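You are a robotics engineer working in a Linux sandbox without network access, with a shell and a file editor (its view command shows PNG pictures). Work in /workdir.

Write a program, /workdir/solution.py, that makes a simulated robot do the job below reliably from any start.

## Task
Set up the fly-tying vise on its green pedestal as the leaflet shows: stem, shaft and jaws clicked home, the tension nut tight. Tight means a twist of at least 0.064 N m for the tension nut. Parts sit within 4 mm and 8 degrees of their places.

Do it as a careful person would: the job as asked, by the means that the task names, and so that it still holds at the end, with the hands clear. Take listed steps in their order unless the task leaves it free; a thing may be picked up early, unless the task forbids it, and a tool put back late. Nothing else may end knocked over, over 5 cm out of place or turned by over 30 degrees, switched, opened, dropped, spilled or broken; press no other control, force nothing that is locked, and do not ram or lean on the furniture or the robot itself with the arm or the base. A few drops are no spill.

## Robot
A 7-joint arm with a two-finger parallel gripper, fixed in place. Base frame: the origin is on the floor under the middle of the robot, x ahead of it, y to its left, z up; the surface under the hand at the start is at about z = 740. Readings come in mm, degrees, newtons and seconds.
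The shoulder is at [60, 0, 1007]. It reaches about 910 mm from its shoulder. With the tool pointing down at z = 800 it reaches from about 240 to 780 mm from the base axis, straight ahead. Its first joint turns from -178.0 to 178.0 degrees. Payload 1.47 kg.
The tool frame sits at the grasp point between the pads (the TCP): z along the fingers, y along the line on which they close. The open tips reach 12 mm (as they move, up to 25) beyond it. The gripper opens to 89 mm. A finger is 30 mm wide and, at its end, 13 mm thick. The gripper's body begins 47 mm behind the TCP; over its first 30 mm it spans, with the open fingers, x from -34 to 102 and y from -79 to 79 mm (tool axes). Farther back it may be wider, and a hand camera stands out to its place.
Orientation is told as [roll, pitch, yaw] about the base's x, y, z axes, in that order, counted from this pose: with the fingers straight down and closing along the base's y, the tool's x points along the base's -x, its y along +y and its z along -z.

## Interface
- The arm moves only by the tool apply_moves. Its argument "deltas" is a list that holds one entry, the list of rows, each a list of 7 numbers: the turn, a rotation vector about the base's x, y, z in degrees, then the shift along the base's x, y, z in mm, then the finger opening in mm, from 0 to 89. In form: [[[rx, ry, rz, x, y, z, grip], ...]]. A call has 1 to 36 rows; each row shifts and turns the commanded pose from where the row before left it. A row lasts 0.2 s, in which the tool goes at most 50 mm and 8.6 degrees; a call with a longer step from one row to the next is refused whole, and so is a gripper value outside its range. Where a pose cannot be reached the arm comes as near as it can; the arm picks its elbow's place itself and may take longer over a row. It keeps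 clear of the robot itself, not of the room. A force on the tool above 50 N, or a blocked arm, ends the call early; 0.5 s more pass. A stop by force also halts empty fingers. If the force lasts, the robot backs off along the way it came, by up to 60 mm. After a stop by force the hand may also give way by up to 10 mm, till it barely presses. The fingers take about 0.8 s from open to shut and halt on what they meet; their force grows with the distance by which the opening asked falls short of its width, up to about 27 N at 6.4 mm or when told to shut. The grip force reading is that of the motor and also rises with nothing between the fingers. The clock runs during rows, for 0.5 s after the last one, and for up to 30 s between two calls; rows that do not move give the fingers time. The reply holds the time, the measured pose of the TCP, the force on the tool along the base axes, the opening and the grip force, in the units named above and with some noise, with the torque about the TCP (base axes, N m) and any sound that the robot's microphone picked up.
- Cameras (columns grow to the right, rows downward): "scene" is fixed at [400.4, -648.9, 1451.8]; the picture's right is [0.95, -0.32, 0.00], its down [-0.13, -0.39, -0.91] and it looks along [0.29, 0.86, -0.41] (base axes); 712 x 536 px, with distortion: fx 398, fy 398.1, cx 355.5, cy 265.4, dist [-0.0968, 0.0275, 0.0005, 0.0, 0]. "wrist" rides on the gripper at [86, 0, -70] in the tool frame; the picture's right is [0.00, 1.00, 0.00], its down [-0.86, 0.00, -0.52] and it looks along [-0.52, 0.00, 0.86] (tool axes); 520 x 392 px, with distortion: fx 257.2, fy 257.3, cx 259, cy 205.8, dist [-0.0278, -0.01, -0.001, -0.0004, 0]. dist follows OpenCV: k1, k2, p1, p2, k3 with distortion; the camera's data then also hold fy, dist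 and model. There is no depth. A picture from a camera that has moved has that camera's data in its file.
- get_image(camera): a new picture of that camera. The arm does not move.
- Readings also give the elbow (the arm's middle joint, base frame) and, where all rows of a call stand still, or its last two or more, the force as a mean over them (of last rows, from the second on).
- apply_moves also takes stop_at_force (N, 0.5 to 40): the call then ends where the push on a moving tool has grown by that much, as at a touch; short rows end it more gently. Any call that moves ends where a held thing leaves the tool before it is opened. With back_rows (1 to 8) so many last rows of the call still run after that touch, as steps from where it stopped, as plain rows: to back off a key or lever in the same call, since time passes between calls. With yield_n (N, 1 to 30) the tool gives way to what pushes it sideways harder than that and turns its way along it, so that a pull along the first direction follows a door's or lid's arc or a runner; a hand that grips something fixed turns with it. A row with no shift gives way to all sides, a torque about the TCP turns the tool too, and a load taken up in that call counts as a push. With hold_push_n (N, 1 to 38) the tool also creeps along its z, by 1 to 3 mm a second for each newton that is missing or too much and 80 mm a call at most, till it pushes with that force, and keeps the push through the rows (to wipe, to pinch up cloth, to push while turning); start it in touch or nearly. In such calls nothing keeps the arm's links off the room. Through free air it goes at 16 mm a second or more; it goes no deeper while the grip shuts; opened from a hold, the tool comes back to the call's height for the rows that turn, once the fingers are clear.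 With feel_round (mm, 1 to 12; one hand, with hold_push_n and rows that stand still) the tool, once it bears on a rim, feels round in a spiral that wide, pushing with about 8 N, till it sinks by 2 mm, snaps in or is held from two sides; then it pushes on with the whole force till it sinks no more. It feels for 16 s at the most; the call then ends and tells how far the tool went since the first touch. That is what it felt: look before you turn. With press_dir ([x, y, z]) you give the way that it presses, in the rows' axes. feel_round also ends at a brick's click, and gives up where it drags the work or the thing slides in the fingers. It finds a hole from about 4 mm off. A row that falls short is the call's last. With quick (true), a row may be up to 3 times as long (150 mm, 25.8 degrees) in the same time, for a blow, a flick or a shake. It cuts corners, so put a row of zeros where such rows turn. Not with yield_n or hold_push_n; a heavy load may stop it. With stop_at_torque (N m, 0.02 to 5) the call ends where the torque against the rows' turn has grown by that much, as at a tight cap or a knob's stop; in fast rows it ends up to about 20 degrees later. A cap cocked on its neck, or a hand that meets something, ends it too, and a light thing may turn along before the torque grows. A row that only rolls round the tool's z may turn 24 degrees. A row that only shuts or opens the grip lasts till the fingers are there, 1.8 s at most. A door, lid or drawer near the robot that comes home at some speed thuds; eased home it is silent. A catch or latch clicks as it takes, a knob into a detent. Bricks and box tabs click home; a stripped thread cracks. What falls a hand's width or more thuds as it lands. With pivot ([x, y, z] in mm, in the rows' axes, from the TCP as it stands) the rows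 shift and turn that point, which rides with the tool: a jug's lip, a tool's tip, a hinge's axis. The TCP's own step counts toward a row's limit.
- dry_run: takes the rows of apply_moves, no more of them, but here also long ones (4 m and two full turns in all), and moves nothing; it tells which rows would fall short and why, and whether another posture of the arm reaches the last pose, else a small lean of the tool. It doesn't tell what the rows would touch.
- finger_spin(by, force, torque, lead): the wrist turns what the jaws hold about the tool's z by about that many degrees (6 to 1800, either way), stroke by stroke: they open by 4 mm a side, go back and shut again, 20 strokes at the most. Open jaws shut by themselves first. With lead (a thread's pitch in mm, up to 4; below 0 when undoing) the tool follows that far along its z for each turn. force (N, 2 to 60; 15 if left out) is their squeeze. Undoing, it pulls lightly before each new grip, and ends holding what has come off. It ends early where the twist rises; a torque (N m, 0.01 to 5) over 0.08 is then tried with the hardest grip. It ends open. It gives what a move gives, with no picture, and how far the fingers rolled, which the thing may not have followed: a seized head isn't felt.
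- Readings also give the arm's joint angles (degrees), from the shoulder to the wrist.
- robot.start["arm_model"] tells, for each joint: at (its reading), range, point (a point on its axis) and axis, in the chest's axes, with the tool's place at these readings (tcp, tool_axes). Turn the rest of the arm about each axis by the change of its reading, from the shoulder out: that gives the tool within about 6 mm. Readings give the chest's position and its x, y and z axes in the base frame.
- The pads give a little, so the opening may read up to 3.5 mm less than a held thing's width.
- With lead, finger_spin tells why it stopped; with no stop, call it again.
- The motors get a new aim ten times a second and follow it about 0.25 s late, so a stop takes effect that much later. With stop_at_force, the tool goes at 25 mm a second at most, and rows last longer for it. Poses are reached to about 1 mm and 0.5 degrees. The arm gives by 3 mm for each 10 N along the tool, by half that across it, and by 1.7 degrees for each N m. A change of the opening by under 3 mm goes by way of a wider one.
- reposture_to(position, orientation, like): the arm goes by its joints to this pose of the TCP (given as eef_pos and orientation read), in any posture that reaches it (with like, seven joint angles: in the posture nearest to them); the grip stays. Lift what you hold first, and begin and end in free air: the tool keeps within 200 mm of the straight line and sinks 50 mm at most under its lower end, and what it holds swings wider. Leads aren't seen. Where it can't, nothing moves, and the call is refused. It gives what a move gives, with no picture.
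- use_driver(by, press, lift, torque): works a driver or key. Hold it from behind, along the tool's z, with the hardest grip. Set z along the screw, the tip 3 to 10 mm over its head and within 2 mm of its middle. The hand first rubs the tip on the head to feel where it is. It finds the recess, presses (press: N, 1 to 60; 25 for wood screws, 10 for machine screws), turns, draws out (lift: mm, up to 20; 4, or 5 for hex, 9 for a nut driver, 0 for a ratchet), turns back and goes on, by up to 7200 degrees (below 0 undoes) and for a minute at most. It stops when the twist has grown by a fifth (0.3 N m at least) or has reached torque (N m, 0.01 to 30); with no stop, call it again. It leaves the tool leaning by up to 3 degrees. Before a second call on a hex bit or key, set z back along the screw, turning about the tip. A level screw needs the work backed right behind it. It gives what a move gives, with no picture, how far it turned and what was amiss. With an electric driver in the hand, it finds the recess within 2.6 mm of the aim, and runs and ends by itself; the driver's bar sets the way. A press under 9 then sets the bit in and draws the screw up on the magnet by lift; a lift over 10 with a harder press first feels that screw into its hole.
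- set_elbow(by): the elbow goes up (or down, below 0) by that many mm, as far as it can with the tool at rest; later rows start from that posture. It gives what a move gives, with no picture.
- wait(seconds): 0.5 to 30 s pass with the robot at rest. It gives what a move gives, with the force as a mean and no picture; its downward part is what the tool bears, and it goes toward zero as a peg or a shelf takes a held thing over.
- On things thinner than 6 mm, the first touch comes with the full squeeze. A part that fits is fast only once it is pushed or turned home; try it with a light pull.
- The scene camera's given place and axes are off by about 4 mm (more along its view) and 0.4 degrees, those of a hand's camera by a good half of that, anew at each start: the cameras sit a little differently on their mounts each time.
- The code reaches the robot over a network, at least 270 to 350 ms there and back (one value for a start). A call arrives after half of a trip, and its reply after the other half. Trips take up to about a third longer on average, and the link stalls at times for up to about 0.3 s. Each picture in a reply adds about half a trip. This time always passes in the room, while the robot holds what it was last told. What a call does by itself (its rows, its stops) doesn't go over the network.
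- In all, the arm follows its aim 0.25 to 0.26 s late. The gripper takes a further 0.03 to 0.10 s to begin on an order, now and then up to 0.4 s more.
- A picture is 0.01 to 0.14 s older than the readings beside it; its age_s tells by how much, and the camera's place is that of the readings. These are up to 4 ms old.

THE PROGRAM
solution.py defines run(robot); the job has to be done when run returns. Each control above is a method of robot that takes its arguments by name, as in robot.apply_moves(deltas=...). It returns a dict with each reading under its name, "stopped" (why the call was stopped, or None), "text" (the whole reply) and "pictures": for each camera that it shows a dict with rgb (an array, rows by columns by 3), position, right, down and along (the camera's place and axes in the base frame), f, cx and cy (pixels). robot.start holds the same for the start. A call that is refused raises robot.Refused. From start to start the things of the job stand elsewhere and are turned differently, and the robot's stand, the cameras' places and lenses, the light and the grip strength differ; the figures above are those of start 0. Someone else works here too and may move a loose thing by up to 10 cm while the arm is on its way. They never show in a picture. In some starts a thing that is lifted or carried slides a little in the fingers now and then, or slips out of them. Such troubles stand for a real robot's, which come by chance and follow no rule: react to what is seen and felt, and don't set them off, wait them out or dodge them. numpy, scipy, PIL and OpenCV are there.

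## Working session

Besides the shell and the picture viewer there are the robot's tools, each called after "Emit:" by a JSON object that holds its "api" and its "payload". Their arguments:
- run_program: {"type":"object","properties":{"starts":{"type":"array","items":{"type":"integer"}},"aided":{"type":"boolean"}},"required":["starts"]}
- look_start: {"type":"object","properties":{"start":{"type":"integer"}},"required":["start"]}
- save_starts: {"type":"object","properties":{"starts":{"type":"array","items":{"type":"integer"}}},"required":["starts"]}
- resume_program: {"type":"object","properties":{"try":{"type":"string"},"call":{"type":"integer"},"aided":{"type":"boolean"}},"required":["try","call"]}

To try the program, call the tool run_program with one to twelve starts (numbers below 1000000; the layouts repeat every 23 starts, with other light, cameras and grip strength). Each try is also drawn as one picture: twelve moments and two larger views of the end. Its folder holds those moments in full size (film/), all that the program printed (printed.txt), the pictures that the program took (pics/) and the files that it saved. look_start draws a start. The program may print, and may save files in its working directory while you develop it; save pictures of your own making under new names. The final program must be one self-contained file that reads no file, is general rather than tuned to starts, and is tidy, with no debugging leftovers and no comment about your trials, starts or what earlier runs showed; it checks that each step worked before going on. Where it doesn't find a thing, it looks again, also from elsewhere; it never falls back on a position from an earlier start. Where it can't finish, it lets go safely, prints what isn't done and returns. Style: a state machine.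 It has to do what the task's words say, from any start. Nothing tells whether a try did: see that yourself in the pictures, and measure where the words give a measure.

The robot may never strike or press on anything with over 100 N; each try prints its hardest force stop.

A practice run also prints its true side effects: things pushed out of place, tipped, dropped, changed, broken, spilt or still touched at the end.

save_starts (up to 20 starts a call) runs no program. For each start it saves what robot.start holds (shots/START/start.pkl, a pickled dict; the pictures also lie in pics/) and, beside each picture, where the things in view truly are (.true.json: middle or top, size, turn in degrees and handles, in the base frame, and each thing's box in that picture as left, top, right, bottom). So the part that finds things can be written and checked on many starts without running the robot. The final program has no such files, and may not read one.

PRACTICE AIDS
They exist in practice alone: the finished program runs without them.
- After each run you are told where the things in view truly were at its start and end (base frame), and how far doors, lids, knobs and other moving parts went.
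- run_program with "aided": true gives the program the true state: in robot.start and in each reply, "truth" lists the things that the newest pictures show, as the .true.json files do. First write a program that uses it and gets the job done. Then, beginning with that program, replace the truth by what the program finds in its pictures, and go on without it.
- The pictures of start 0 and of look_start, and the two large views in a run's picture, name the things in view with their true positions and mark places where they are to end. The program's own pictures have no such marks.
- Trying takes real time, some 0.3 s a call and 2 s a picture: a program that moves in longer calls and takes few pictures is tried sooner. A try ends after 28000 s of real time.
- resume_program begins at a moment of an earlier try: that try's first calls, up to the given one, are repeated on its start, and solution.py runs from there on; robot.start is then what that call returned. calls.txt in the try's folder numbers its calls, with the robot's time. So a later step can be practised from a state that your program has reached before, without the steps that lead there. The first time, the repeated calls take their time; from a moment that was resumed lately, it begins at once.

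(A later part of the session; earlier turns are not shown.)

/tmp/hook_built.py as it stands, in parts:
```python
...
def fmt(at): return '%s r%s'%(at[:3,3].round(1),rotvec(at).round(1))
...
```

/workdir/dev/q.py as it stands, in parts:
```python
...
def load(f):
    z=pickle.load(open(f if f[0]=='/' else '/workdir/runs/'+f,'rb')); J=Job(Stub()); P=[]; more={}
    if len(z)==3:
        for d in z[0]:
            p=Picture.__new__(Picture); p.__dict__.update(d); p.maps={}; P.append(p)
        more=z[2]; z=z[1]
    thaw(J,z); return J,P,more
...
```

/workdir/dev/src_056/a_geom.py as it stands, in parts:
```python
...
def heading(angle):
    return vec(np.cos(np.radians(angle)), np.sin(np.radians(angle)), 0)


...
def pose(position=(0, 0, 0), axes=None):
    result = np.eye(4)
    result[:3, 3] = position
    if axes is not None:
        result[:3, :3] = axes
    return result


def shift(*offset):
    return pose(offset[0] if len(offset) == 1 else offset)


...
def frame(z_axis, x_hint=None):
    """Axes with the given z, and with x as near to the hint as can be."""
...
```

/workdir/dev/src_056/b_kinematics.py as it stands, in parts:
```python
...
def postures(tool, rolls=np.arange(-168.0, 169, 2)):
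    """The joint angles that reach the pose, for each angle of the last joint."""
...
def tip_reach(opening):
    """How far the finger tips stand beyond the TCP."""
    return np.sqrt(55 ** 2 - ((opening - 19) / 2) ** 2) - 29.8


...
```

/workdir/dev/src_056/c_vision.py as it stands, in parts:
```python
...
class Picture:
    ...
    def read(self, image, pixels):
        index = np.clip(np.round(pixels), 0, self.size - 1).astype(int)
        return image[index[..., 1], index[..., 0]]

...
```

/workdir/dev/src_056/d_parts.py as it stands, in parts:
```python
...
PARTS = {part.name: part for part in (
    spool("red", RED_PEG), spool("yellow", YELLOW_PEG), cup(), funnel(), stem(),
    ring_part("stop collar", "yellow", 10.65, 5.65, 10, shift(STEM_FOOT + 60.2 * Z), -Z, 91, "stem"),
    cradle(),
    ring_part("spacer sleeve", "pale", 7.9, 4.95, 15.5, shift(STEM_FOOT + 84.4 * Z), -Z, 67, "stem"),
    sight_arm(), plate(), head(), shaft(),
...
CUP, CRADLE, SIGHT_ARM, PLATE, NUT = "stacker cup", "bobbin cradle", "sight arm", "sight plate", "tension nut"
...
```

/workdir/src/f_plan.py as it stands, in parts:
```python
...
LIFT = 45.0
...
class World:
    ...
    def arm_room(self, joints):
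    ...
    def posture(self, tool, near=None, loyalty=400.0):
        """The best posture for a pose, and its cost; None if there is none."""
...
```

```bash
cd /workdir; cat src/f_plan.py
```

```text
# ---------------------------------------------------------------------------
# What stands where, and moves and views that keep clear of it.
# ---------------------------------------------------------------------------

OPEN_MARGINS = vec(1.5, 1.5, 1.5, 1.5, 4, 4, 5, 5, 5, 5)    # for each of the hand's boxes
SHUT_MARGINS = vec(0.2, 0.2, 0.2, 0.2, 1, 1, 4, 4, 4, 4)
FINGER_PLAY = 9.0
LIFT = 45.0
BEHIND = -45.0              # the elbow stays ahead of this
MAST = vec(-105, 170)       # the camera mast on the robot's stand
SLABS = {**{name: (BOARD_SIDE, BOARD_SIDE, BOARD_TOP) for name in BOARDS}, "pedestal": PEDESTAL_SIZE}


class World:
    def __init__(self):
        self.shapes, self.poses = {}, {}
        self.mounted = []               # the parts that are on the pedestal
        self.floor = TABLE              # the hand stays above this
        self.border = np.zeros((0, 3))  # points round the known part of the table
        self.cloth = None               # the table's colour
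        self.handled = set()            # the parts that the hand has taken
        self.blanks = []                # parts, and places where they only seemed to be
        self.misses = []                # where the finger tips were in grasps and strokes that failed
        self.cache = {}

    def copy(self):
        other = copy.copy(self)
        other.shapes, other.poses, other.mounted = dict(self.shapes), dict(self.poses), list(self.mounted)
        other.cache = {}
        return other

    def without(self, name):
        if name not in self.cache:
            other = self.copy()
            other.drop(name)
            self.cache[name] = other
        return self.cache[name]

    def put(self, name, shape, at):
        self.shapes[name], self.poses[name] = shape, at
        self.cache = {}

    def drop(self, name):
        self.shapes.pop(name, None), self.poses.pop(name, None)
        self.mounted = [other for other in self.mounted if other != name]
        self.cache = {}

    def mount(self, name, at):
        self.drop(name)
        self.put(name, PARTS[name].shape, at)
        self.mounted.append(name)

    def move(self, name, at):
        """Moves a thing, and with it all that is mounted on it."""
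        motion = at @ inverse(self.poses[name])
        self.put(name, self.shapes[name], at)
        for other in self.mounted:
            if PARTS[other].base == name:
                self.move(other, motion @ self.poses[other])

    def goal(self, part):
        """The part's place and its way there, going by the thing that it sits on."""
        vise = self.poses[part.base]
        if part.base != "pedestal":
            vise = vise @ inverse(PARTS[part.base].goal)
        return vise @ part.goal, vise[:3, :3] @ part.way

    def swing(self, name):
        """How far a part on the stem is turned from its place."""
        return wrap(bearing(self.poses[name][:3, 0]) - bearing(self.poses["pedestal"][:3, 0]))

    def in_holder(self, name):
        if name not in HOLDERS or name not in self.poses:
            return False
        board, seat, _ = HOLDERS[name]
        middle = PARTS[name].shape.middle
        return norm(apply(self.poses[name], middle) - apply(self.poses[board] @ seat, middle)) < 8

    def pull(self, name):
        """The move that frees a part of its holder."""
        return -HOLDERS[name][2] * self.poses[name][:3, 0] if self.in_holder(name) else np.zeros(3)

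    def cloud(self, skip=()):
        if skip not in self.cache:
            clouds = [apply(self.poses[name], shape.cloud) for name, shape in self.shapes.items() if name not in skip]
            self.cache[skip] = np.asfortranarray(np.vstack(clouds + [np.zeros((1, 3))]))
        return self.cache[skip]

    def level(self, points, grow=0.0):
        """The height of what lies under each point: table, board or pedestal."""
        heights = np.full(len(points), self.floor)
        for name, (length, width, top) in SLABS.items():
            if name in self.poses:
                x, y = np.abs((points - self.poses[name][:3, 3]) @ self.poses[name][:3, :2]).T
                heights[(x < length / 2 + grow) & (y < width / 2 + grow)] = max(self.floor, TABLE + top)
        return heights

    def height(self, shape, at):
        """How far a thing's lowest point is above what lies under it."""
        cloud = apply(at, shape.cloud)
        return (cloud[:, 2] - self.level(cloud, -2)).min()

    def on_table(self, point):
        return cv2.pointPolygonTest(np.float32(self.border[:, :2]), floats(point[:2]), False) > 0

    def screens(self, point, skip=(), within=130):
        """The things near a point that may hide it."""
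        return [(shape, self.poses[name]) for name, shape in self.shapes.items() if name not in skip
                and np.linalg.norm(apply(self.poses[name], shape.cloud) - point, axis=1).min() < within]

    def box_room(self, at, boxes, margins):
        """How much farther than their margins the boxes are from all things."""
        corners = apply(at, box_corners(boxes).reshape(-1, 3))
        heights = (corners[:, 2] - self.level(corners, 1.0)).reshape(-1, 8).min(1)
        room = (heights - np.where(margins > 1.5, margins, 0.2)).min()
        if room >= 0:
            cloud = self.cloud()
            near = cloud[((cloud > corners.min(0) - 30) & (cloud < corners.max(0) + 30)).all(1)]
            if len(near):
                room = min(room, (box_distances(boxes, apply(inverse(at), near)).min(1) - margins).min())
        return min(room, 25.0)

    def hand_room(self, tool, opening, margins=OPEN_MARGINS):
        return self.box_room(tool, hand_boxes(opening), margins)

    def arm_room(self, joints):
        tool, (_, elbow, wrist, flange) = forward(joints)
        centres = np.array([elbow, (elbow + wrist) / 2, (elbow + 3 * wrist) / 4, wrist, flange,
                            flange - 55 * tool[:3, 2], flange - 110 * tool[:3, 2]])
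        radii = vec(75, 65, 65, 75, 55, 55, 60)
        cloud = self.cloud()
        cloud = cloud[cloud[:, 2] > centres[:, 2].min() - 100]
        room = min((centres[:, 2] - radii - self.floor - 20).min(), elbow[0] - BEHIND)
        room = min(room, (np.linalg.norm(centres[:, :2] - MAST, axis=1) - vec(110, 120, *[135] * 5)).min())
        if len(cloud):
            room = min(room, (np.linalg.norm(cloud - centres[:, None], axis=2).min(1) - radii).min())
        ends = np.vstack([centres[3:], apply(tool, [(0, 0, 0), (90, 0, -85)])])
        trunk = np.c_[ends[:, :2] - SHOULDER[:2], np.maximum(ends[:, 2] - SHOULDER[2] - 40, 0)]
        return min(room, np.linalg.norm(trunk, axis=1).min() - 175)

    def room(self, joints, opening, load=None):
        """Room of the arm and hand, and of a load given as (shape, pose in the hand)."""
        tool = forward(joints)[0]
        room = min(self.arm_room(joints) + 10, self.hand_room(tool, opening))
        if load and room >= 0:
            room = min(room, self.load_room(load[0], tool @ load[1]))
        return room

    def load_room(self, shape, at):
        return self.box_room(at, shape.bounds, np.full(len(shape.bounds), 2.0))

    def posture(self, tool, near=None, loyalty=400.0):
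        """The best posture for a pose, and its cost; None if there is none."""
        options = postures(tool)
        if len(options):
            costs = strain(options)
            if near is not None:
                costs = costs + np.abs(options - near).max(1) / loyalty
            for k in np.argsort(costs)[:48:8]:
                if self.arm_room(options[k]) >= 0:
                    return options[k], costs[k]
        return None

    def route(self, start, goal, opening, load=None, refusals=0):
        """Postures that lead from start to goal: farther out if need be, or after the arm has refused other ways."""
        def ways_out(joints):
            """Lengths and stops of the straight ways up, or back, from a posture."""
            tool, options = forward(joints)[0], [(0, [joints])]
            margin = min(self.room(joints, opening, load) - 2, 10)
            for way in [Z] + [-tool[:3, 2]] * int(tool[2, 2] > -0.97):
                stops = [joints]
                for length in (50, 110, 190):
                    found = self.posture(shift(length * way) @ tool, stops[-1], 20.0)
                    if not found or strain(found[0]) > strain(joints) + 2.5 or not passable(stops[-1], found[0], margin):
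                        break
                    stops = stops + [found[0]]
                    options.append((length, stops))
            return options

        def winding_way(joints):
            """Stops from a posture to home, found by random steps."""
            paths = [[joints]]
            for _ in range(1500):
                path = paths[RANDOM.integers(len(paths))]
                step = np.clip(path[-1] + RANDOM.normal(0, RANDOM.uniform(1, 12), 7), JOINT_LOW, JOINT_HIGH)
                if self.room(step, opening, load) > 5 and passable(path[-1], step, 4):
                    paths.append(path + [step])
                    if passable(step, home, 6):
                        return paths[-1]
            raise NoWay("no clear way for the arm")

        def passable(first, second, margin):
            ends = [self.room(joints, opening, load) - 3 for joints in (first, second)]
            count = int(np.abs(second - first).max() / (2.5 if margin > 4 else 1.2)) + 2
            shares = np.arange(1, count) / count
            return all(self.room(first + (second - first) * share, opening, load)
                       >= min(margin, ends[0] + 120 * share, ends[1] + 120 * (1 - share))
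                       for share in shares[np.argsort(np.arange(count - 1) % 4, kind="stable")])

        if not refusals and passable(start, goal, 18):
            return stages([start, goal])
        ends = sorted(product(ways_out(start), ways_out(goal)), key=lambda pair: pair[0][0] + pair[1][0])
        middle = (start + goal) / 2
        home = vec(bearing(forward(start)[0][:3, 3] + forward(goal)[0][:3, 3] - 2 * SHOULDER), -15, 0, 85,
                   middle[4], 60, middle[6])
        for margin, via in product((18, 6), ([], [home])[refusals:]):
            for (_, first), (_, last) in ends:
                across = [first[-1], *via, last[-1]]
                if all(passable(a, b, margin) for a, b in zip(across, across[1:])):
                    return stages(first + via + last[::-1])
        return stages(winding_way(start) + [home] + winding_way(goal)[::-1])

    def views(self, target, count, distance, start, skip, leans, load):
        """Postures from which the hand's camera sees a point from several sides."""
        options = []
        for side, lean in product(np.arange(0, 360, 30) + RANDOM.uniform(0, 30), leans):
            for farther in (0, 20, 45, 75, 110, 150):
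                tool = view_pose(target, side, lean, distance + farther)
                if all(self.hand_room(tool, opening) > 12 for opening in (WIDE_OPEN, 0)) and (
                        not load or self.load_room(load[0], tool @ load[1]) > 12):
                    found = self.posture(tool, start)
                    if found and found[1] < 4:
                        options.append((found[1] + farther / 50 + lean / 100, found[0],
                                        apply(tool, CAMERA_MOUNT[:3, 3])))
                    break
        screens = self.screens(target, skip)
        options = [(cost + 3 * any(shape.hides(apply(inverse(at), [target]), apply(inverse(at), eye), 3)[0]
                                   for shape, at in screens), joints, eye) for cost, joints, eye in options]
        chosen, eyes = [], []
        while options and len(chosen) < count:
            def merit(option):
                spread = min([angle_between(option[2] - target, eye - target) for eye in eyes] + [55])
                return spread / 18 - option[0]
            _, joints, eye = options.pop(max(range(len(options)), key=lambda k: merit(options[k])))
            chosen.append(joints), eyes.append(eye)
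        return sorted(chosen, key=lambda joints: joints[6], reverse=bool(start[6] > 0))


def view_pose(target, side, lean, distance):
    """The tool's pose with its camera on that side of the target, which it sees
    above the fingers."""
    axes = frame(-Z * np.cos(np.radians(lean)) - heading(side) * np.sin(np.radians(lean)), heading(side))
    return pose(target - axes @ (CAMERA_MOUNT[:3, 3] + distance * unit(vec(-0.22, 0, 1))), axes)


def survey_pose(reach, side, tilt):
    """The tool's pose for a picture from high above the table, tilted outward."""
    outward = heading(side)
    axes = frame(-Z * np.cos(np.radians(tilt)) + outward * np.sin(np.radians(tilt)), outward)
    eye = vec(*SHOULDER[:2], TABLE + 285 + 0.7 * tilt) + reach * outward
    return pose(eye - axes @ CAMERA_MOUNT[:3, 3], axes)
```

```bash
cd /workdir; cat src/h_grasp.py
```

```text
# ---------------------------------------------------------------------------
# Planning how a part gets from where it lies to where it is wanted.
# ---------------------------------------------------------------------------

PAD_CHAMFER = 2.0
PAD_SLACK = 2.0     # the pads keep so far clear of whatever stands out beside them
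STROKE_OPENING = 4.0
MOST_FALL = 24.0    # the greatest height from which a part is let go
CLEARINGS = [{name: way * angle} for angle in (0, 45, 90, 135) for name, way in ((SIGHT_ARM, -1), (CRADLE, 1))]
CLEARINGS += [{SIGHT_ARM: -45, CRADLE: 45}, {SIGHT_ARM: -90, CRADLE: 90}]


@dataclass(eq=False)
class Grasp:
    tool: np.ndarray        # the tool's pose in the part's frame
    width: float
    cost: float
    fitting: bool           # whether the part may be put on with it

    @cached_property
    def corners(self):
        return apply(self.tool, box_corners(hand_boxes(min(self.width + FINGER_PLAY, WIDE_OPEN))).reshape(-1, 3))


def make_grasps(part, sinks):
    """Ways to hold the part. For the hand's axes and the corners of its tips at the end
    of a pinch's stretch, sinks gives the lengths by which they go beyond that."""
    leans = (0, 5, 10, 17, 25, 33, 45, 60, 75, 90, 120, 150)
    for pinch, lean in product(part.pinches, {sign * lean for lean in leans for sign in (1, -1)} | {180}):
        line = np.linspace(pinch.start, pinch.end, 41)
        length, tip = norm(line[-1] - line[0]), tip_reach(pinch.width)
        boxes, margins = hand_boxes(pinch.width + 2.8).copy(), SHUT_MARGINS[:, None]
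        boxes[:4, :, 0] += (-PAD_SLACK, PAD_SLACK)
        approach = rotation(pinch.across * lean) @ pinch.approach
        axes = frame(approach, np.cross(pinch.across, approach))
        local = line @ axes
        for aside in (0, 5, -5, 9, -9, 12, -12, 14, -14):
            flush = pose(axes @ (local[20, 0] - aside, local[20, 1], local[:, 2].max() - tip), axes)
            for sink in sinks(axes, apply(flush, [(x, y * (pinch.width / 2 + 10.5), tip) for x in (-15, 15) for y in (-1, 1)])):
                behind_tip = local[:, 2].max() + sink - local[:, 2]
                off_middle = np.abs(local[:, 0] - local[20, 0] + aside)[(behind_tip > PAD_CHAMFER) & (behind_tip < 38)]
                held, tool = length * (off_middle < 14.5).sum() / len(line), flush @ shift(0, 0, sink)
                if held < pinch.least or off_middle.min() > 10 or (
                        box_distances(boxes, apply(inverse(tool), part.shape.cloud)) < margins).any():
                    continue
                cost = (pinch.cost + abs(lean) / 60 + abs(aside) / 30 + abs(sink - pinch.sink) / 40
                        + 1.5 * max(0, 1 - held / min(length - 3.2, 16)))
                fitting = cost < FIRM if part.spare is None else (pinch.cost, lean % 180, aside, -sink) == (0, 0, 0, part.spare)
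                for half in (0, 180)[:1 + part.spins % 2]:
                    yield Grasp(tool @ turn(Z, half), pinch.width, cost, fitting)


@cache
def grasps(part):
    """The part's grasps, the best first."""
    return sorted(make_grasps(part, lambda *_: (12, 6, 2, -0.3, -1.2, -3, -6, -10)), key=lambda grasp: grasp.cost)


def choices(world, part):
    return resting_grasps(part, tuple(world.poses[part.name][2, :3].round(6)))


@lru_cache(4)
def resting_grasps(part, up):
    """The part's grasps, and those in which the tips just clear what it rests on that way up."""
    floor, planes = (part.shape.cloud @ up).min() + 0.6, up @ part.twins[:, :3]

    def sinks(axes, tips):
        near = planes[(planes[:, :3] @ axes[:, 2] < -0.3) & (np.abs(planes[:, :3] @ axes[:, 1]) < 0.2)]
        lengths = (floor - (tips @ near[:, :3].T + near[:, 3]).min(0, initial=np.inf)) / (near[:, :3] @ axes[:, 2])
        return {length for length in lengths.round(1) if -10 < length < 12}

    return sorted([*grasps(part), *make_grasps(part, sinks)], key=lambda grasp: grasp.cost)


@dataclass
class Transfer:
    grasp: Grasp
    at: np.ndarray          # the part's pose now, and
    goal: np.ndarray        # its pose then, both as the grasp takes it
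    way: np.ndarray
    lead: float             # from so far off it goes straight along way
    above: np.ndarray       # the posture from which the hand comes down
    before: np.ndarray      # the posture from which the part goes on
    short: float            # how far short of its goal the hand has to let go
    cost: float


def reachable(world, tool, others):
    """The cost of a pose, and the posture at the first of the others, if the
    arm can go straight between it and each of them."""
    there, found = world.posture(tool), []
    for other in others if there else ():
        found.append(world.posture(other, there[0], 20.0))
        if not found[-1] or np.abs(found[-1][0] - there[0]).max() > 42:
            return None
    return there and (there[1], found[0][0])


def doubt(world, tool, width):
    """How near the finger tips are to where they have failed before."""
    tips = finger_tips(tool, width)
    return sum(max(0, 3 - cdist(tips, other).min(1).mean() / 4) for other in world.misses)


def pick_posture(world, tool, width, pull):
    """The cost of grasping with this pose, and the posture that starts it."""
    if tool[2, 2] > 0.02 or abs(tool[2, 1]) > 0.6:
        return None
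    opening, room = min(width + FINGER_PLAY, WIDE_OPEN), 2.0
    for stop in [tool @ shift(0, 0, -back) for back in (0, 12, 28, LIFT)]:
        if (room := min(room, world.hand_room(stop, opening))) < 0:
            return None
    found = reachable(world, tool, [tool @ shift(0, 0, -LIFT), shift(pull + LIFT * Z) @ tool])
    return found and (found[0] + (2 - room) / 4 + doubt(world, tool, width), found[1])


def place_posture(world, tool, width, way, lead, shorts):
    """The cost of putting a part on along way, the posture that starts it, and
    how far short of home the part must be let go. A short below zero asks for room to spare."""
    if tool[2, 2] > 0.3:
        return None
    opening = min(width + FINGER_PLAY, WIDE_OPEN)
    lowest = apply(tool, box_corners(hand_boxes(opening)).reshape(-1, 3))[:, 2].min()
    for short in (short for short in shorts if lowest - short * way[2] > TABLE):
        end = shift(-short * way) @ tool
        if world.hand_room(end, opening) >= 0 and world.hand_room(end, width, SHUT_MARGINS) >= 0:
            stops = [shift(-back * way) @ tool for back in np.linspace(lead, short, 5)[:-1]]
            stops += [end @ shift(0, 0, -back) for back in (25, LIFT)]
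            found = all(world.hand_room(stop, opening) >= 0 for stop in stops) and reachable(
                world, end, [stops[0], stops[-1]])
            return (found[0] + max(short, 0) / 40, found[1], max(short, 0)) if found else None
    return None


def picks(world, part, grasp):
    """The ways to take the part with this grasp: cost, first posture and the part's pose."""
    if grasp not in world.cache:
        poses, without, pull = world.poses[part.name] @ part.twins, world.without(part.name), world.pull(part.name)
        lowest = (poses[:, 2, :3] @ grasp.corners.T).min(1) + poses[:, 2, 3]
        world.cache[grasp] = [(*found, at) for at in poses[lowest > TABLE] for tool in [at @ grasp.tool]
                              if (found := pick_posture(world, tool, grasp.width, pull)) and all(
                                  without.hand_room(shift(pull + up * Z) @ tool, grasp.width, SHUT_MARGINS) >= 0
                                  for up in (0, 15, 30, LIFT))]
    return world.cache[grasp]


def can_lift(world, part):
    raised = shift(world.pull(part.name) + LIFT * Z) @ world.poses[part.name]
    return world.without(part.name).load_room(part.shape, raised) >= 0


def can_take(world, part, most=np.inf):
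    return can_lift(world, part) and any(picks(world, part, grasp) for grasp in choices(world, part) if grasp.cost < most)


def plan_transfer(world, part, goals, way, lead, shorts, choice, enough):
    """The best of the grasps that suits both where the part lies and one of
    the goals; the search ends once a plan costs less than enough. A part that
    is not in the world is in the hand already."""
    best, without, in_hand = None, world.without(part.name), part.name not in world.poses
    for grasp in choice if in_hand or can_lift(world, part) else ():
        if best and best.cost < max(grasp.cost + 0.3, enough):
            break
        starts = [(0, np.zeros(7), None)] if in_hand else picks(world, part, grasp)
        ends = [(*found, goal) for goal in (goals if starts else ())
                if (found := place_posture(without, goal @ grasp.tool, grasp.width, way, lead, shorts))]
        for start, end in product(starts, ends):
            cost = grasp.cost + (start[0] + end[0]) / 2 + abs(start[1][6] - end[1][6]) / 1500
            if not best or cost < best.cost:
                best = Transfer(grasp, start[2], end[3], way, lead, start[1], end[1], end[2], cost)
    return best


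def plan_fitting(world, part, choice, enough=0.0):
    """A transfer of the part to its place on the vise. Only as a last resort is one that
    clicks let go short of it, or the shaft put in on its side, to swing down by itself."""
    (goal, way), choice = world.goal(part), [grasp for grasp in choice if grasp.fitting]
    options = [(part.twins, range(0, 32, 4) if part.depth > 60 else (0, 1.5, 3))]
    if part.name in CLICKING:
        options = [(part.twins, (-2,)), (part.twins, (3, 6))]
    if part.name == "shaft":
        options.append(([turn(X, 90), turn(X, -90)], range(12, 28, 3)))
    lead = part.depth + (14 if part.name in ("shaft", "jaws") else 30)
    for turns, shorts in options:
        if transfer := plan_transfer(world, part, [goal @ each for each in turns], way, lead, shorts, choice, enough):
            return transfer
    return None


def free_poses(world, part, up, avoid):
    """Roomy places within easy reach for the part to rest in, away from the
    pedestal at any of the poses to avoid."""
    rest = resting_poses(part, [up])[0]
    others = KDTree(np.vstack([world.cloud((part.name,)), world.border])[:, :2])
    vise = KDTree(np.vstack([apply(at, PEDESTAL.cloud) for at in avoid])[:, :2])
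    ahead, rated = bearing(avoid[0][:3, 3] - SHOULDER), []
    for reach, side, yaw in RANDOM.uniform((330, -55, 0), (620, 55, 360), (600, 3)):
        spot = SHOULDER + reach * heading(ahead + side)
        spot[2] = world.level(spot[None])[0]
        at = shift(spot) @ turn(Z, yaw) @ rest
        points = apply(at, part.shape.cloud[::4])[:, :2]
        room = min(others.query(points)[0].min(), vise.query(points)[0].min() - 70, 45)
        if room > 12 and world.on_table(spot):
            rated.append((room - abs(reach - 480) / 15, at))
    return [at for _, at in sorted(rated, key=lambda pair: -pair[0])[:3 if part.spins > 4 else 12]]


def ledge_poses(world, part, up):
    """The nearest place for a flat part across a corner of a board or the pedestal, where its ends stand free."""
    others, rest = world.without(part.name), resting_poses(part, [up])[0]
    rest, now = turn(Z, -bearing(rest[:3, 0])) @ rest, world.poses.get(part.name, world.poses["pedestal"])
    corners = [shift((TABLE + top - world.poses[name][2, 3]) * Z) @ world.poses[name]
               @ pose((x * (length / 2 - 11), y * (width / 2 - 11), 0), frame(Z, vec(x, -y, 0))) @ rest
               for (name, (length, width, top)), x, y in product(SLABS.items(), (1, -1), (1, -1))]
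    for at in sorted(corners, key=lambda at: gap(at, now)[0]):
        there = others.copy()
        there.put(part.name, part.shape, at)
        if others.load_room(part.shape, shift(7 * Z) @ at) > 3 and can_take(there, part, FIRM):
            return [at]
    return []


def plan_parking(world, part, choice, avoid):
    """A transfer that lays the part down in the open: in one of its stances, else so
    that it tips over toward one, else any way up."""
    in_hand, turns = part.name not in world.poses, part.twins[:, :3, :3]
    now = -choice[0].tool[:3, 2] if in_hand else world.poses[part.name][2, :3]
    tumbles = [up for up in unit(RANDOM.normal(size=(200, 3))) if in_hand or (turns @ up @ now).max() < 0.8]
    tumbles.sort(key=lambda up: RANDOM.uniform(0, 0.4) - (turns @ up @ np.transpose(part.stances)).max())
    for up, fall in [(up, 1.5 if part.loft(up) > 11 else 9) for up in part.stances] + [
            (up, MOST_FALL) for up in (*tumbles, now)]:
        floor, planes = (part.shape.cloud @ up).min() - fall, up @ turns
        able = (grasp for grasp in choice if (planes @ grasp.corners.T).min(1).max() > floor
                and (in_hand or picks(world, part, grasp)))
        if first := next(able, None):
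            flat = part.loft(up) < 1.5      # so barely held that a touch would knock it out of the fingers
            places = ledge_poses(world, part, up) if flat else free_poses(world, part, up, avoid)
            rests = [at @ twin for at in places for twin in part.twins]
            shorts = np.arange(3 * flat, fall + 1, 1.5)
            if transfer := plan_transfer(world, part, rests, -Z, fall + 30, shorts, chain([first], able), 2):
                return transfer
    return None


def can_place(world, part):
    return bool(plan_fitting(world.without(part.name), part, grasps(part), np.inf))


def plan_stroke(world, part):
    """How to slide a part to where it can be taken, with the finger tips on its top or else behind it:
    the tool's first pose, the posture above that, the shift, and whether the tips press down."""
    at, without, shape = world.poses[part.name], world.without(part.name), part.shape
    cloud, top, things = apply(at, shape.cloud), apply(at, part.mark), without.cloud()
    top[2], bottom = cloud[np.linalg.norm((cloud - top)[:, :2], axis=1) < 12, 2].max(), cloud[:, 2].min()
    tools, paths = [], []
    for lean, side, camera in product((0, 10, 20, 30, 45, 60, 68), range(-180, 180, 24), (1, -1)):
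        outward = heading(bearing(top - SHOULDER) + side)
        axes = frame(-Z * np.cos(np.radians(lean)) + outward * np.sin(np.radians(lean)), camera * outward)
        tool = pose(top - axes @ (-15 * camera, 0, tip_reach(STROKE_OPENING)), axes)
        if found := without.posture(tool):
            if lean and top[2] < bottom + 24 and without.hand_room(tool, STROKE_OPENING) >= 0:
                tools.append((found[1] + lean / 50, tool, True))
            if lean <= 20 and top[2] > bottom + 7:
                middle = apply(at, part.weight) * (1, 1, 0) + (bottom + 2.5) * Z
                tools.append((found[1] + lean / 50 + 2, shift(middle - top - 15 * outward) @ tool, False))
    others = KDTree(things[(things[:, 2] > bottom + 2.5) & (things[:, 2] < bottom + 50), :2])
    for length, side in product((35, 80, 130, 190, 260), range(0, 360, 6)):
        path = np.linspace(0 * Z, length * heading(side), length // 10 + 1)
        rise = world.height(shape, shift(path[-1]) @ at) - world.height(shape, at)
        if world.on_table(top + 1.3 * path[-1]) and norm((top + path[-1] - SHOULDER)[:2]) < 730 and rise > -2:
            rooms = np.array([others.query((cloud[::3] + step)[:, :2])[0].min() for step in path])
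            if (rooms > min(rooms[0] - 1, 2)).all():
                paths.append((length / 10 + np.maximum(15 - rooms, 0).sum() + max(50 - rooms[-1], 0) / 3 + rise, path))
    paths.sort(key=itemgetter(0)), tools.sort(key=itemgetter(0))

    def clear(things, stops):
        return all(things.hand_room(stop, STROKE_OPENING) >= 0 for stop in stops)

    def strokes(path):
        for _, tool, pressing in tools:
            for back in (0,) if pressing else range(16, 70, 4):
                start = shift(-back * unit(path[-1])) @ tool
                stops = [shift(step) @ start for step in (30 * Z, 15 * Z, *path[::2], path[-1])]
                if not clear(without, stops[2:] if back <= 16 else stops[2:3]):
                    break
                if clear(without if pressing else world, stops[2::-1]) and doubt(world, start, STROKE_OPENING) < 1:
                    if found := reachable(world, shift(path[-1] / 2) @ start, [stops[0], start, stops[-1]]):
                        yield start, found[1], path[-1], pressing
                    break

    last_resort = None
    for stroke in islice(filter(None, (next(strokes(path), None) for _, path in paths[:100])), 20):
        there = without.copy()
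        there.put(part.name, shape, shift(stroke[2]) @ at)
        if can_take(there, part, 0.4):
            return stroke
        last_resort = last_resort or can_take(there, part) and stroke
    return last_resort


def blocker(world, part, able, spot):
    """The loose part near the spot without which the hand would be able to move this one."""
    def distance(name):
        return norm(apply(world.poses[name], PARTS[name].mark) - spot)
    others = [name for name in PARTS if name in world.poses and name not in (part.name, *world.mounted)]
    return next((name for name in sorted(others, key=distance)[:4] if able(world.without(name), part)), None)


def can_fit(world, part):
    return bool(plan_fitting(world, part, choices(world, part), np.inf))


def riders(world, name):
    """A part on the stem, and what swings along with it."""
    return [other for other in world.mounted if name in (other, PARTS[other].base)]


def plan_swing(world, name, angle):
    """How to turn a part about the stem by that angle, or by some of it: the tool's
    poses along the arc, the width between the fingers, and the posture before the first pose."""
    centre, rest, options = world.poses["stem"][:3, 3], reduce(World.without, riders(world, name), world), []
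    motions = [turn(Z, step, centre) for step in np.linspace(0, angle, int(abs(angle) / 6) + 2)[:9]]
    for other, lean, side in product(riders(world, name), (0, 20, -20, 40, -40, 60, -60, 85, -85), (X, -X)):
        at = world.poses[other]
        for spot, width in TILLERS[other]:
            tool = (pose(apply(at, spot), frame(Z, at[:3, 0])) @ turn(Y, lean) @ pose(axes=frame(-Z, side))
                    @ shift(0, 0, 12 - tip_reach(width)))
            if found := pick_posture(world, tool, width, np.zeros(3)):
                arc = list(takewhile(lambda stop: reachable(rest, tool, [stop, stop @ shift(0, 0, -LIFT)]) and all(
                    rest.hand_room(stop @ shift(0, 0, -back), width + FINGER_PLAY) >= 0 for back in (0, 20, LIFT)),
                    [motion @ tool for motion in motions]))
                if len(arc) > 1:
                    options.append((found[0] + abs(lean) / 60 - len(arc), arc, width, found[1]))
    return min(options, key=lambda option: option[0])[1:] if options else None


def plan_clearing(world, part, able):
    """Angles to which the sight arm or the cradle could be swung, each to its own side,
    so that the hand would be able to move this part."""
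    if part.name not in TILLERS and not able(reduce(World.without, TILLERS, world), part):
        return {}
    for swings in CLEARINGS:
        if all(name in world.mounted and abs(angle - world.swing(name)) > 15 and swings_clear(world, name, angle)
               for name, angle in swings.items()):
            there = world.copy()
            for name, angle in swings.items():
                there.move(name, turn(Z, angle - world.swing(name), world.poses["stem"][:3, 3]) @ world.poses[name])
            if able(there, part):
                return swings
    return {}


def swings_clear(world, name, angle):
    """Whether nothing is in the way of a part that swings about the stem to that angle."""
    centre, moving = world.poses["stem"][:3, 3], riders(world, name)
    cloud = np.vstack([apply(world.poses[other], PARTS[other].shape.cloud) for other in moving])
    cloud = cloud[np.linalg.norm((cloud - centre)[:, :2], axis=1) > 30]
    others = KDTree(world.cloud(tuple(moving)))
    return all(others.query(apply(turn(Z, step, centre), cloud))[0].min() > 5
               for step in np.linspace(0, angle - world.swing(name), 30)[3:])
```

```bash
cd /workdir/dev; cat > /tmp/t3.py <<'E'
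exec(open('q.py').read())
J,P,_=load(sorted(glob.glob('/workdir/runs/057_start234/ck05[4-9]*'))[0]); w=J.world; part=PARTS[CRADLE]
goal,way=w.goal(part); top=part.shape.bounds[0,1,2]+tip_reach(11.5); left=(goal-w.poses[part.name])[:3,3]@way; print(left,fmt(goal), top)
print('stem',fmt(w.poses['stem']), w.mounted)
for side in range(0,360,45):
    tool=goal@pose((0,0,top+left+10),frame(-Z,heading(side)))
    o=postures(tool); o2=postures(tool@shift(0,0,-LIFT))
    print(side,tool[:3,3].round(),len(o),len(o2),[round(w.arm_room(x)) for x in o[:8]], bool(w.posture(tool)))
    p=w.posture(tool)
    if p:
        q=w.posture(tool@shift(0,0,-LIFT),p[0],20.)
        print('   ',p[0].round(),q and q[0].round())
E
OMP_NUM_THREADS=1 python /tmp/t3.py; cat ../src/b_kinematics.py | sed -n 1,136p
```

```text
6.110247205077891 [421.1 280.9 826.2] r[  0.2  -0.2 112.2] 38.272010169119916
stem [421.1 281.2 756. ] r[  0.2  -0.2 112.2] ['red spool', 'yellow spool', 'stacker cup', 'stacker funnel', 'stem', 'stop collar', 'bobbin cradle']
0 [421. 281. 881.] 171 171 [157, 154, 153, 153, 153, 154, 155, 157] True
    [ 28.   4.   9. 127.  -1.  48. -74.] [-38.   1.  76. 124.  -1.  56. -74.]
45 [421. 281. 881.] 170 166 [158, 155, 154, 153, 153, 154, 155, 156] True
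    [  43.    4.   -5.  127.    1.   48. -120.] [ 104.    0.  -66.  124.    1.   56. -120.]
90 [421. 281. 881.] 149 149 [157, 154, 153, 153, 153, 154, 155, 157] True
    [  28.    4.    9.  127.   -1.   48. -164.] [ -38.    1.   76.  124.   -1.   56. -164.]
135 [421. 281. 881.] 150 150 [158, 155, 154, 153, 153, 154, 155, 156] True
    [ 43.   4.  -5. 127.   1.  48. 150.] [104.   0. -66. 124.   1.  56. 150.]
180 [421. 281. 881.] 171 171 [157, 154, 153, 153, 153, 154, 155, 157] True
    [ 28.   4.   9. 127.  -1.  48. 106.] [-38.   1.  76. 124.  -1.  56. 106.]
225 [421. 281. 881.] 170 172 [155, 154, 153, 153, 154, 155, 156, 158] True
    [ 43.   4.  -5. 127.   1.  48.  60.] [104.   0. -66. 124.   1.  56.  60.]
270 [421. 281. 881.] 153 153 [215, 215, 215, 215, 215, 215, 215, 215] True
    [ 28.   4.   9. 127.  -1.  48.  16.] [-38.   1.  76. 124.  -1.  56.  16.]
315 [421. 281. 881.] 159 161 [215, 215, 215, 215, 215, 158, 155, 154] True
    [ 43.   4.  -5. 127.   1.  48. -30.] [104.   0. -66. 124.   1.  56. -30.]
# ---------------------------------------------------------------------------
# The arm's kinematics and the hand's shape.
# ---------------------------------------------------------------------------

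SHOULDER = vec(60, 0, 1007)
UPPER_ARM, FOREARM = vec(52.5, 0, 293), vec(-77.5, 0, 342.6)
WRIST_TO_FLANGE, FLANGE_TO_TCP = vec(-76, 0, 97), vec(0, 0, 149.8)
TOOL_TWIST = np.diag([-1.0, -1, 1])
TOOL_DOWN = np.diag([-1.0, 1, -1])
JOINT_LOW = vec(-170, -110, -170, 3, -170, -90, -170)
JOINT_HIGH = vec(170, 112, 170, 165, 170, 170, 170)
CAMERA_MOUNT = pose((85.5, 0, -70.3), rotation((-24.368, -24.367, 87.587)))
STRIDE = vec(70, 50, 70, 50, 60, 50, 90)
WIDE_OPEN = 89.0
CORNERS = np.array(list(product((0, 1), repeat=3)))


def about(axis, angles):
    """Rotation matrices about y or z, one for each angle."""
    cos, sin = np.cos(np.radians(angles)), np.sin(np.radians(angles))
    result = np.zeros(np.shape(angles) + (3, 3))
    i, j, k = (2, 0, 1) if axis == "y" else (0, 1, 2)
    result[..., i, i] = result[..., j, j] = cos
    result[..., j, i], result[..., i, j], result[..., k, k] = sin, -sin, 1
    return result


def forward(joints):
    """The tool's pose and the places of shoulder, elbow, wrist and flange."""
    q = np.moveaxis(np.asarray(joints, float), -1, 0)
    upper = about("z", q[0]) @ about("y", q[1]) @ about("z", q[2])
    fore = upper @ about("y", q[3])
    hand = fore @ about("z", q[4]) @ about("y", q[5])
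    elbow = SHOULDER + upper @ UPPER_ARM
    wrist = elbow + fore @ FOREARM
    flange = wrist + hand @ WRIST_TO_FLANGE
    tool = np.zeros(q.shape[1:] + (4, 4))
    tool[..., :3, :3] = hand @ about("z", q[6]) @ TOOL_TWIST
    tool[..., :3, 3], tool[..., 3, 3] = flange + hand @ FLANGE_TO_TCP, 1
    return tool, np.stack([SHOULDER + 0 * elbow, elbow, wrist, flange], -2)


def triad(first, second):
    side = unit(np.cross(first, second))
    return np.stack([first, side, np.cross(first, side)], -1)


def postures(tool, rolls=np.arange(-168.0, 169, 2)):
    """The joint angles that reach the pose, for each angle of the last joint."""
    hand = tool[:3, :3] @ TOOL_TWIST @ about("z", -rolls)
    reach = tool[:3, 3] - hand @ (WRIST_TO_FLANGE + FLANGE_TO_TCP) - SHOULDER
    a, b = norm(UPPER_ARM), norm(FOREARM)
    bend = ((reach ** 2).sum(1) - a * a - b * b) / (2 * a * b)
    q4 = angle_between(UPPER_ARM, FOREARM) + np.degrees(np.arccos(np.clip(bend, -1, 1)))
    elbow = about("y", q4)
    line, own_line = unit(reach), unit(UPPER_ARM + elbow @ FOREARM)
    cos = (own_line * elbow[:, :, 2]).sum(1)
    sin = np.sqrt(1 - cos ** 2)
    lean = (hand[:, :, 1] * line).sum(1)
    u = unit(hand[:, :, 1] - lean[:, None] * line)
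    swivel = -cos * lean / np.maximum(sin * np.sqrt(1 - lean ** 2), 1e-9)
    keep = np.tile((np.abs(bend) < 0.985) & (np.abs(swivel) < 1), 2)
    if not keep.any():
        return np.zeros((0, 7))
    aside = np.cross(line, u) * np.sqrt(np.maximum(1 - swivel ** 2, 0))[:, None]
    fore = np.vstack([cos[:, None] * line + sin[:, None] * (swivel[:, None] * u + s * aside) for s in (1, -1)])[keep]
    index = np.tile(np.arange(len(rolls)), 2)[keep]
    upper = triad(line[index], fore) @ triad(own_line[index], elbow[index, :, 2]).transpose(0, 2, 1)
    rest = (upper @ elbow[index]).transpose(0, 2, 1) @ hand[index]
    q = np.degrees(np.c_[np.arctan2(upper[:, 1, 2], upper[:, 0, 2]), np.arccos(np.clip(upper[:, 2, 2], -1, 1)),
                         np.arctan2(upper[:, 2, 1], -upper[:, 2, 0]), np.radians(q4[index]),
                         np.arctan2(-rest[:, 0, 1], rest[:, 1, 1]), np.arctan2(-rest[:, 2, 0], rest[:, 2, 2]),
                         np.radians(rolls[index])])
    q = np.vstack([q, wrap(q * vec(1, -1, 1, 1, 1, 1, 1) + vec(180, 0, 180, 0, 0, 0, 0))])
    return q[((q > JOINT_LOW) & (q < JOINT_HIGH)).all(1)]


def strain(joints):
    """How awkward postures are: elbow out to the side, joints near their ends."""
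    places = forward(joints)[1]
    line = unit(places[..., 2, :] - SHOULDER)
    out = places[..., 1, :] - SHOULDER
    out = unit(out - line * (out * line).sum(-1, keepdims=True))
    swivel = np.degrees(np.arccos(np.clip((out * unit(Z - line * line[..., 2:])).sum(-1), -1, 1)))
    room = np.minimum(joints - JOINT_LOW, JOINT_HIGH - joints)
    return ((swivel / 45) ** 2 + (np.maximum(0, 1 - room / 25) ** 2).sum(-1) + (joints[..., 2] / 90) ** 2
            + (joints[..., 4] / 130) ** 2 + (np.maximum(0, 60 - joints[..., 3]) / 20) ** 2)


def stages(stops):
    """Postures along the straight lines between the stops, in strides that the
    arm takes without choosing another posture; a wrist bent far back needs short ones."""
    found = []
    for first, second in zip(stops, stops[1:]):
        line = np.linspace(first, second, 101)[1:]
        efforts = np.tile(np.abs(second - first) / STRIDE, (100, 1))
        efforts[line[:, 5] < -20, 5] *= 3.3
        total = efforts.max(1).cumsum() / 100
        count = int(total[-1]) + 1
        found += [*line[np.searchsorted(total, total[-1] * np.arange(1, count) / count)], second]
    return found


def tip_reach(opening):
    """How far the finger tips stand beyond the TCP."""
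    return np.sqrt(55 ** 2 - ((opening - 19) / 2) ** 2) - 29.8


def finger_tips(tool, opening):
    """The corners of the pads' ends."""
    return apply(tool, [(x, y * opening / 2, tip_reach(opening)) for x in (-15, 15) for y in (-1, 1)])


@lru_cache(64)
def hand_boxes(opening):
    """The hand as boxes in the tool frame: rows of low and high corners. The
    first four are the pads and their backs."""
    tip, half = tip_reach(opening), opening / 2
    fingers = [(-15, half, tip - 38, 15, half + 6, tip), (-15, half + 6, tip - 45, 15, half + 13, tip - 8),
               (-15, half, -50, 15, half + 27, tip - 38)]
    mirrored = [(x0, -y1, z0, x1, -y0, z1) for x0, y0, z0, x1, y1, z1 in fingers]
    span = 74 + opening / 9
    body = [(-15, -span, -90, 15, span, -45), (-37, -52, -150, 37, 52, -47), (-52, -35, -125, -30, 35, -80),
            (30, -18, -110, 114, 18, -62)]
    return np.array(fingers[:2] + mirrored[:2] + [fingers[2], mirrored[2]] + body, float).reshape(-1, 2, 3)


def box_distances(boxes, points):
    """Signed distances, boxes by points."""
    (low, high), columns = boxes.transpose(1, 2, 0)[..., None].copy(), points.T[:, None].copy()
    outside = np.maximum(low - columns, columns - high)
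    return np.sqrt((np.maximum(outside, 0) ** 2).sum(0)) + np.minimum(outside.max(0), 0)


def box_corners(boxes):
    return boxes[:, CORNERS, (0, 1, 2)]
```

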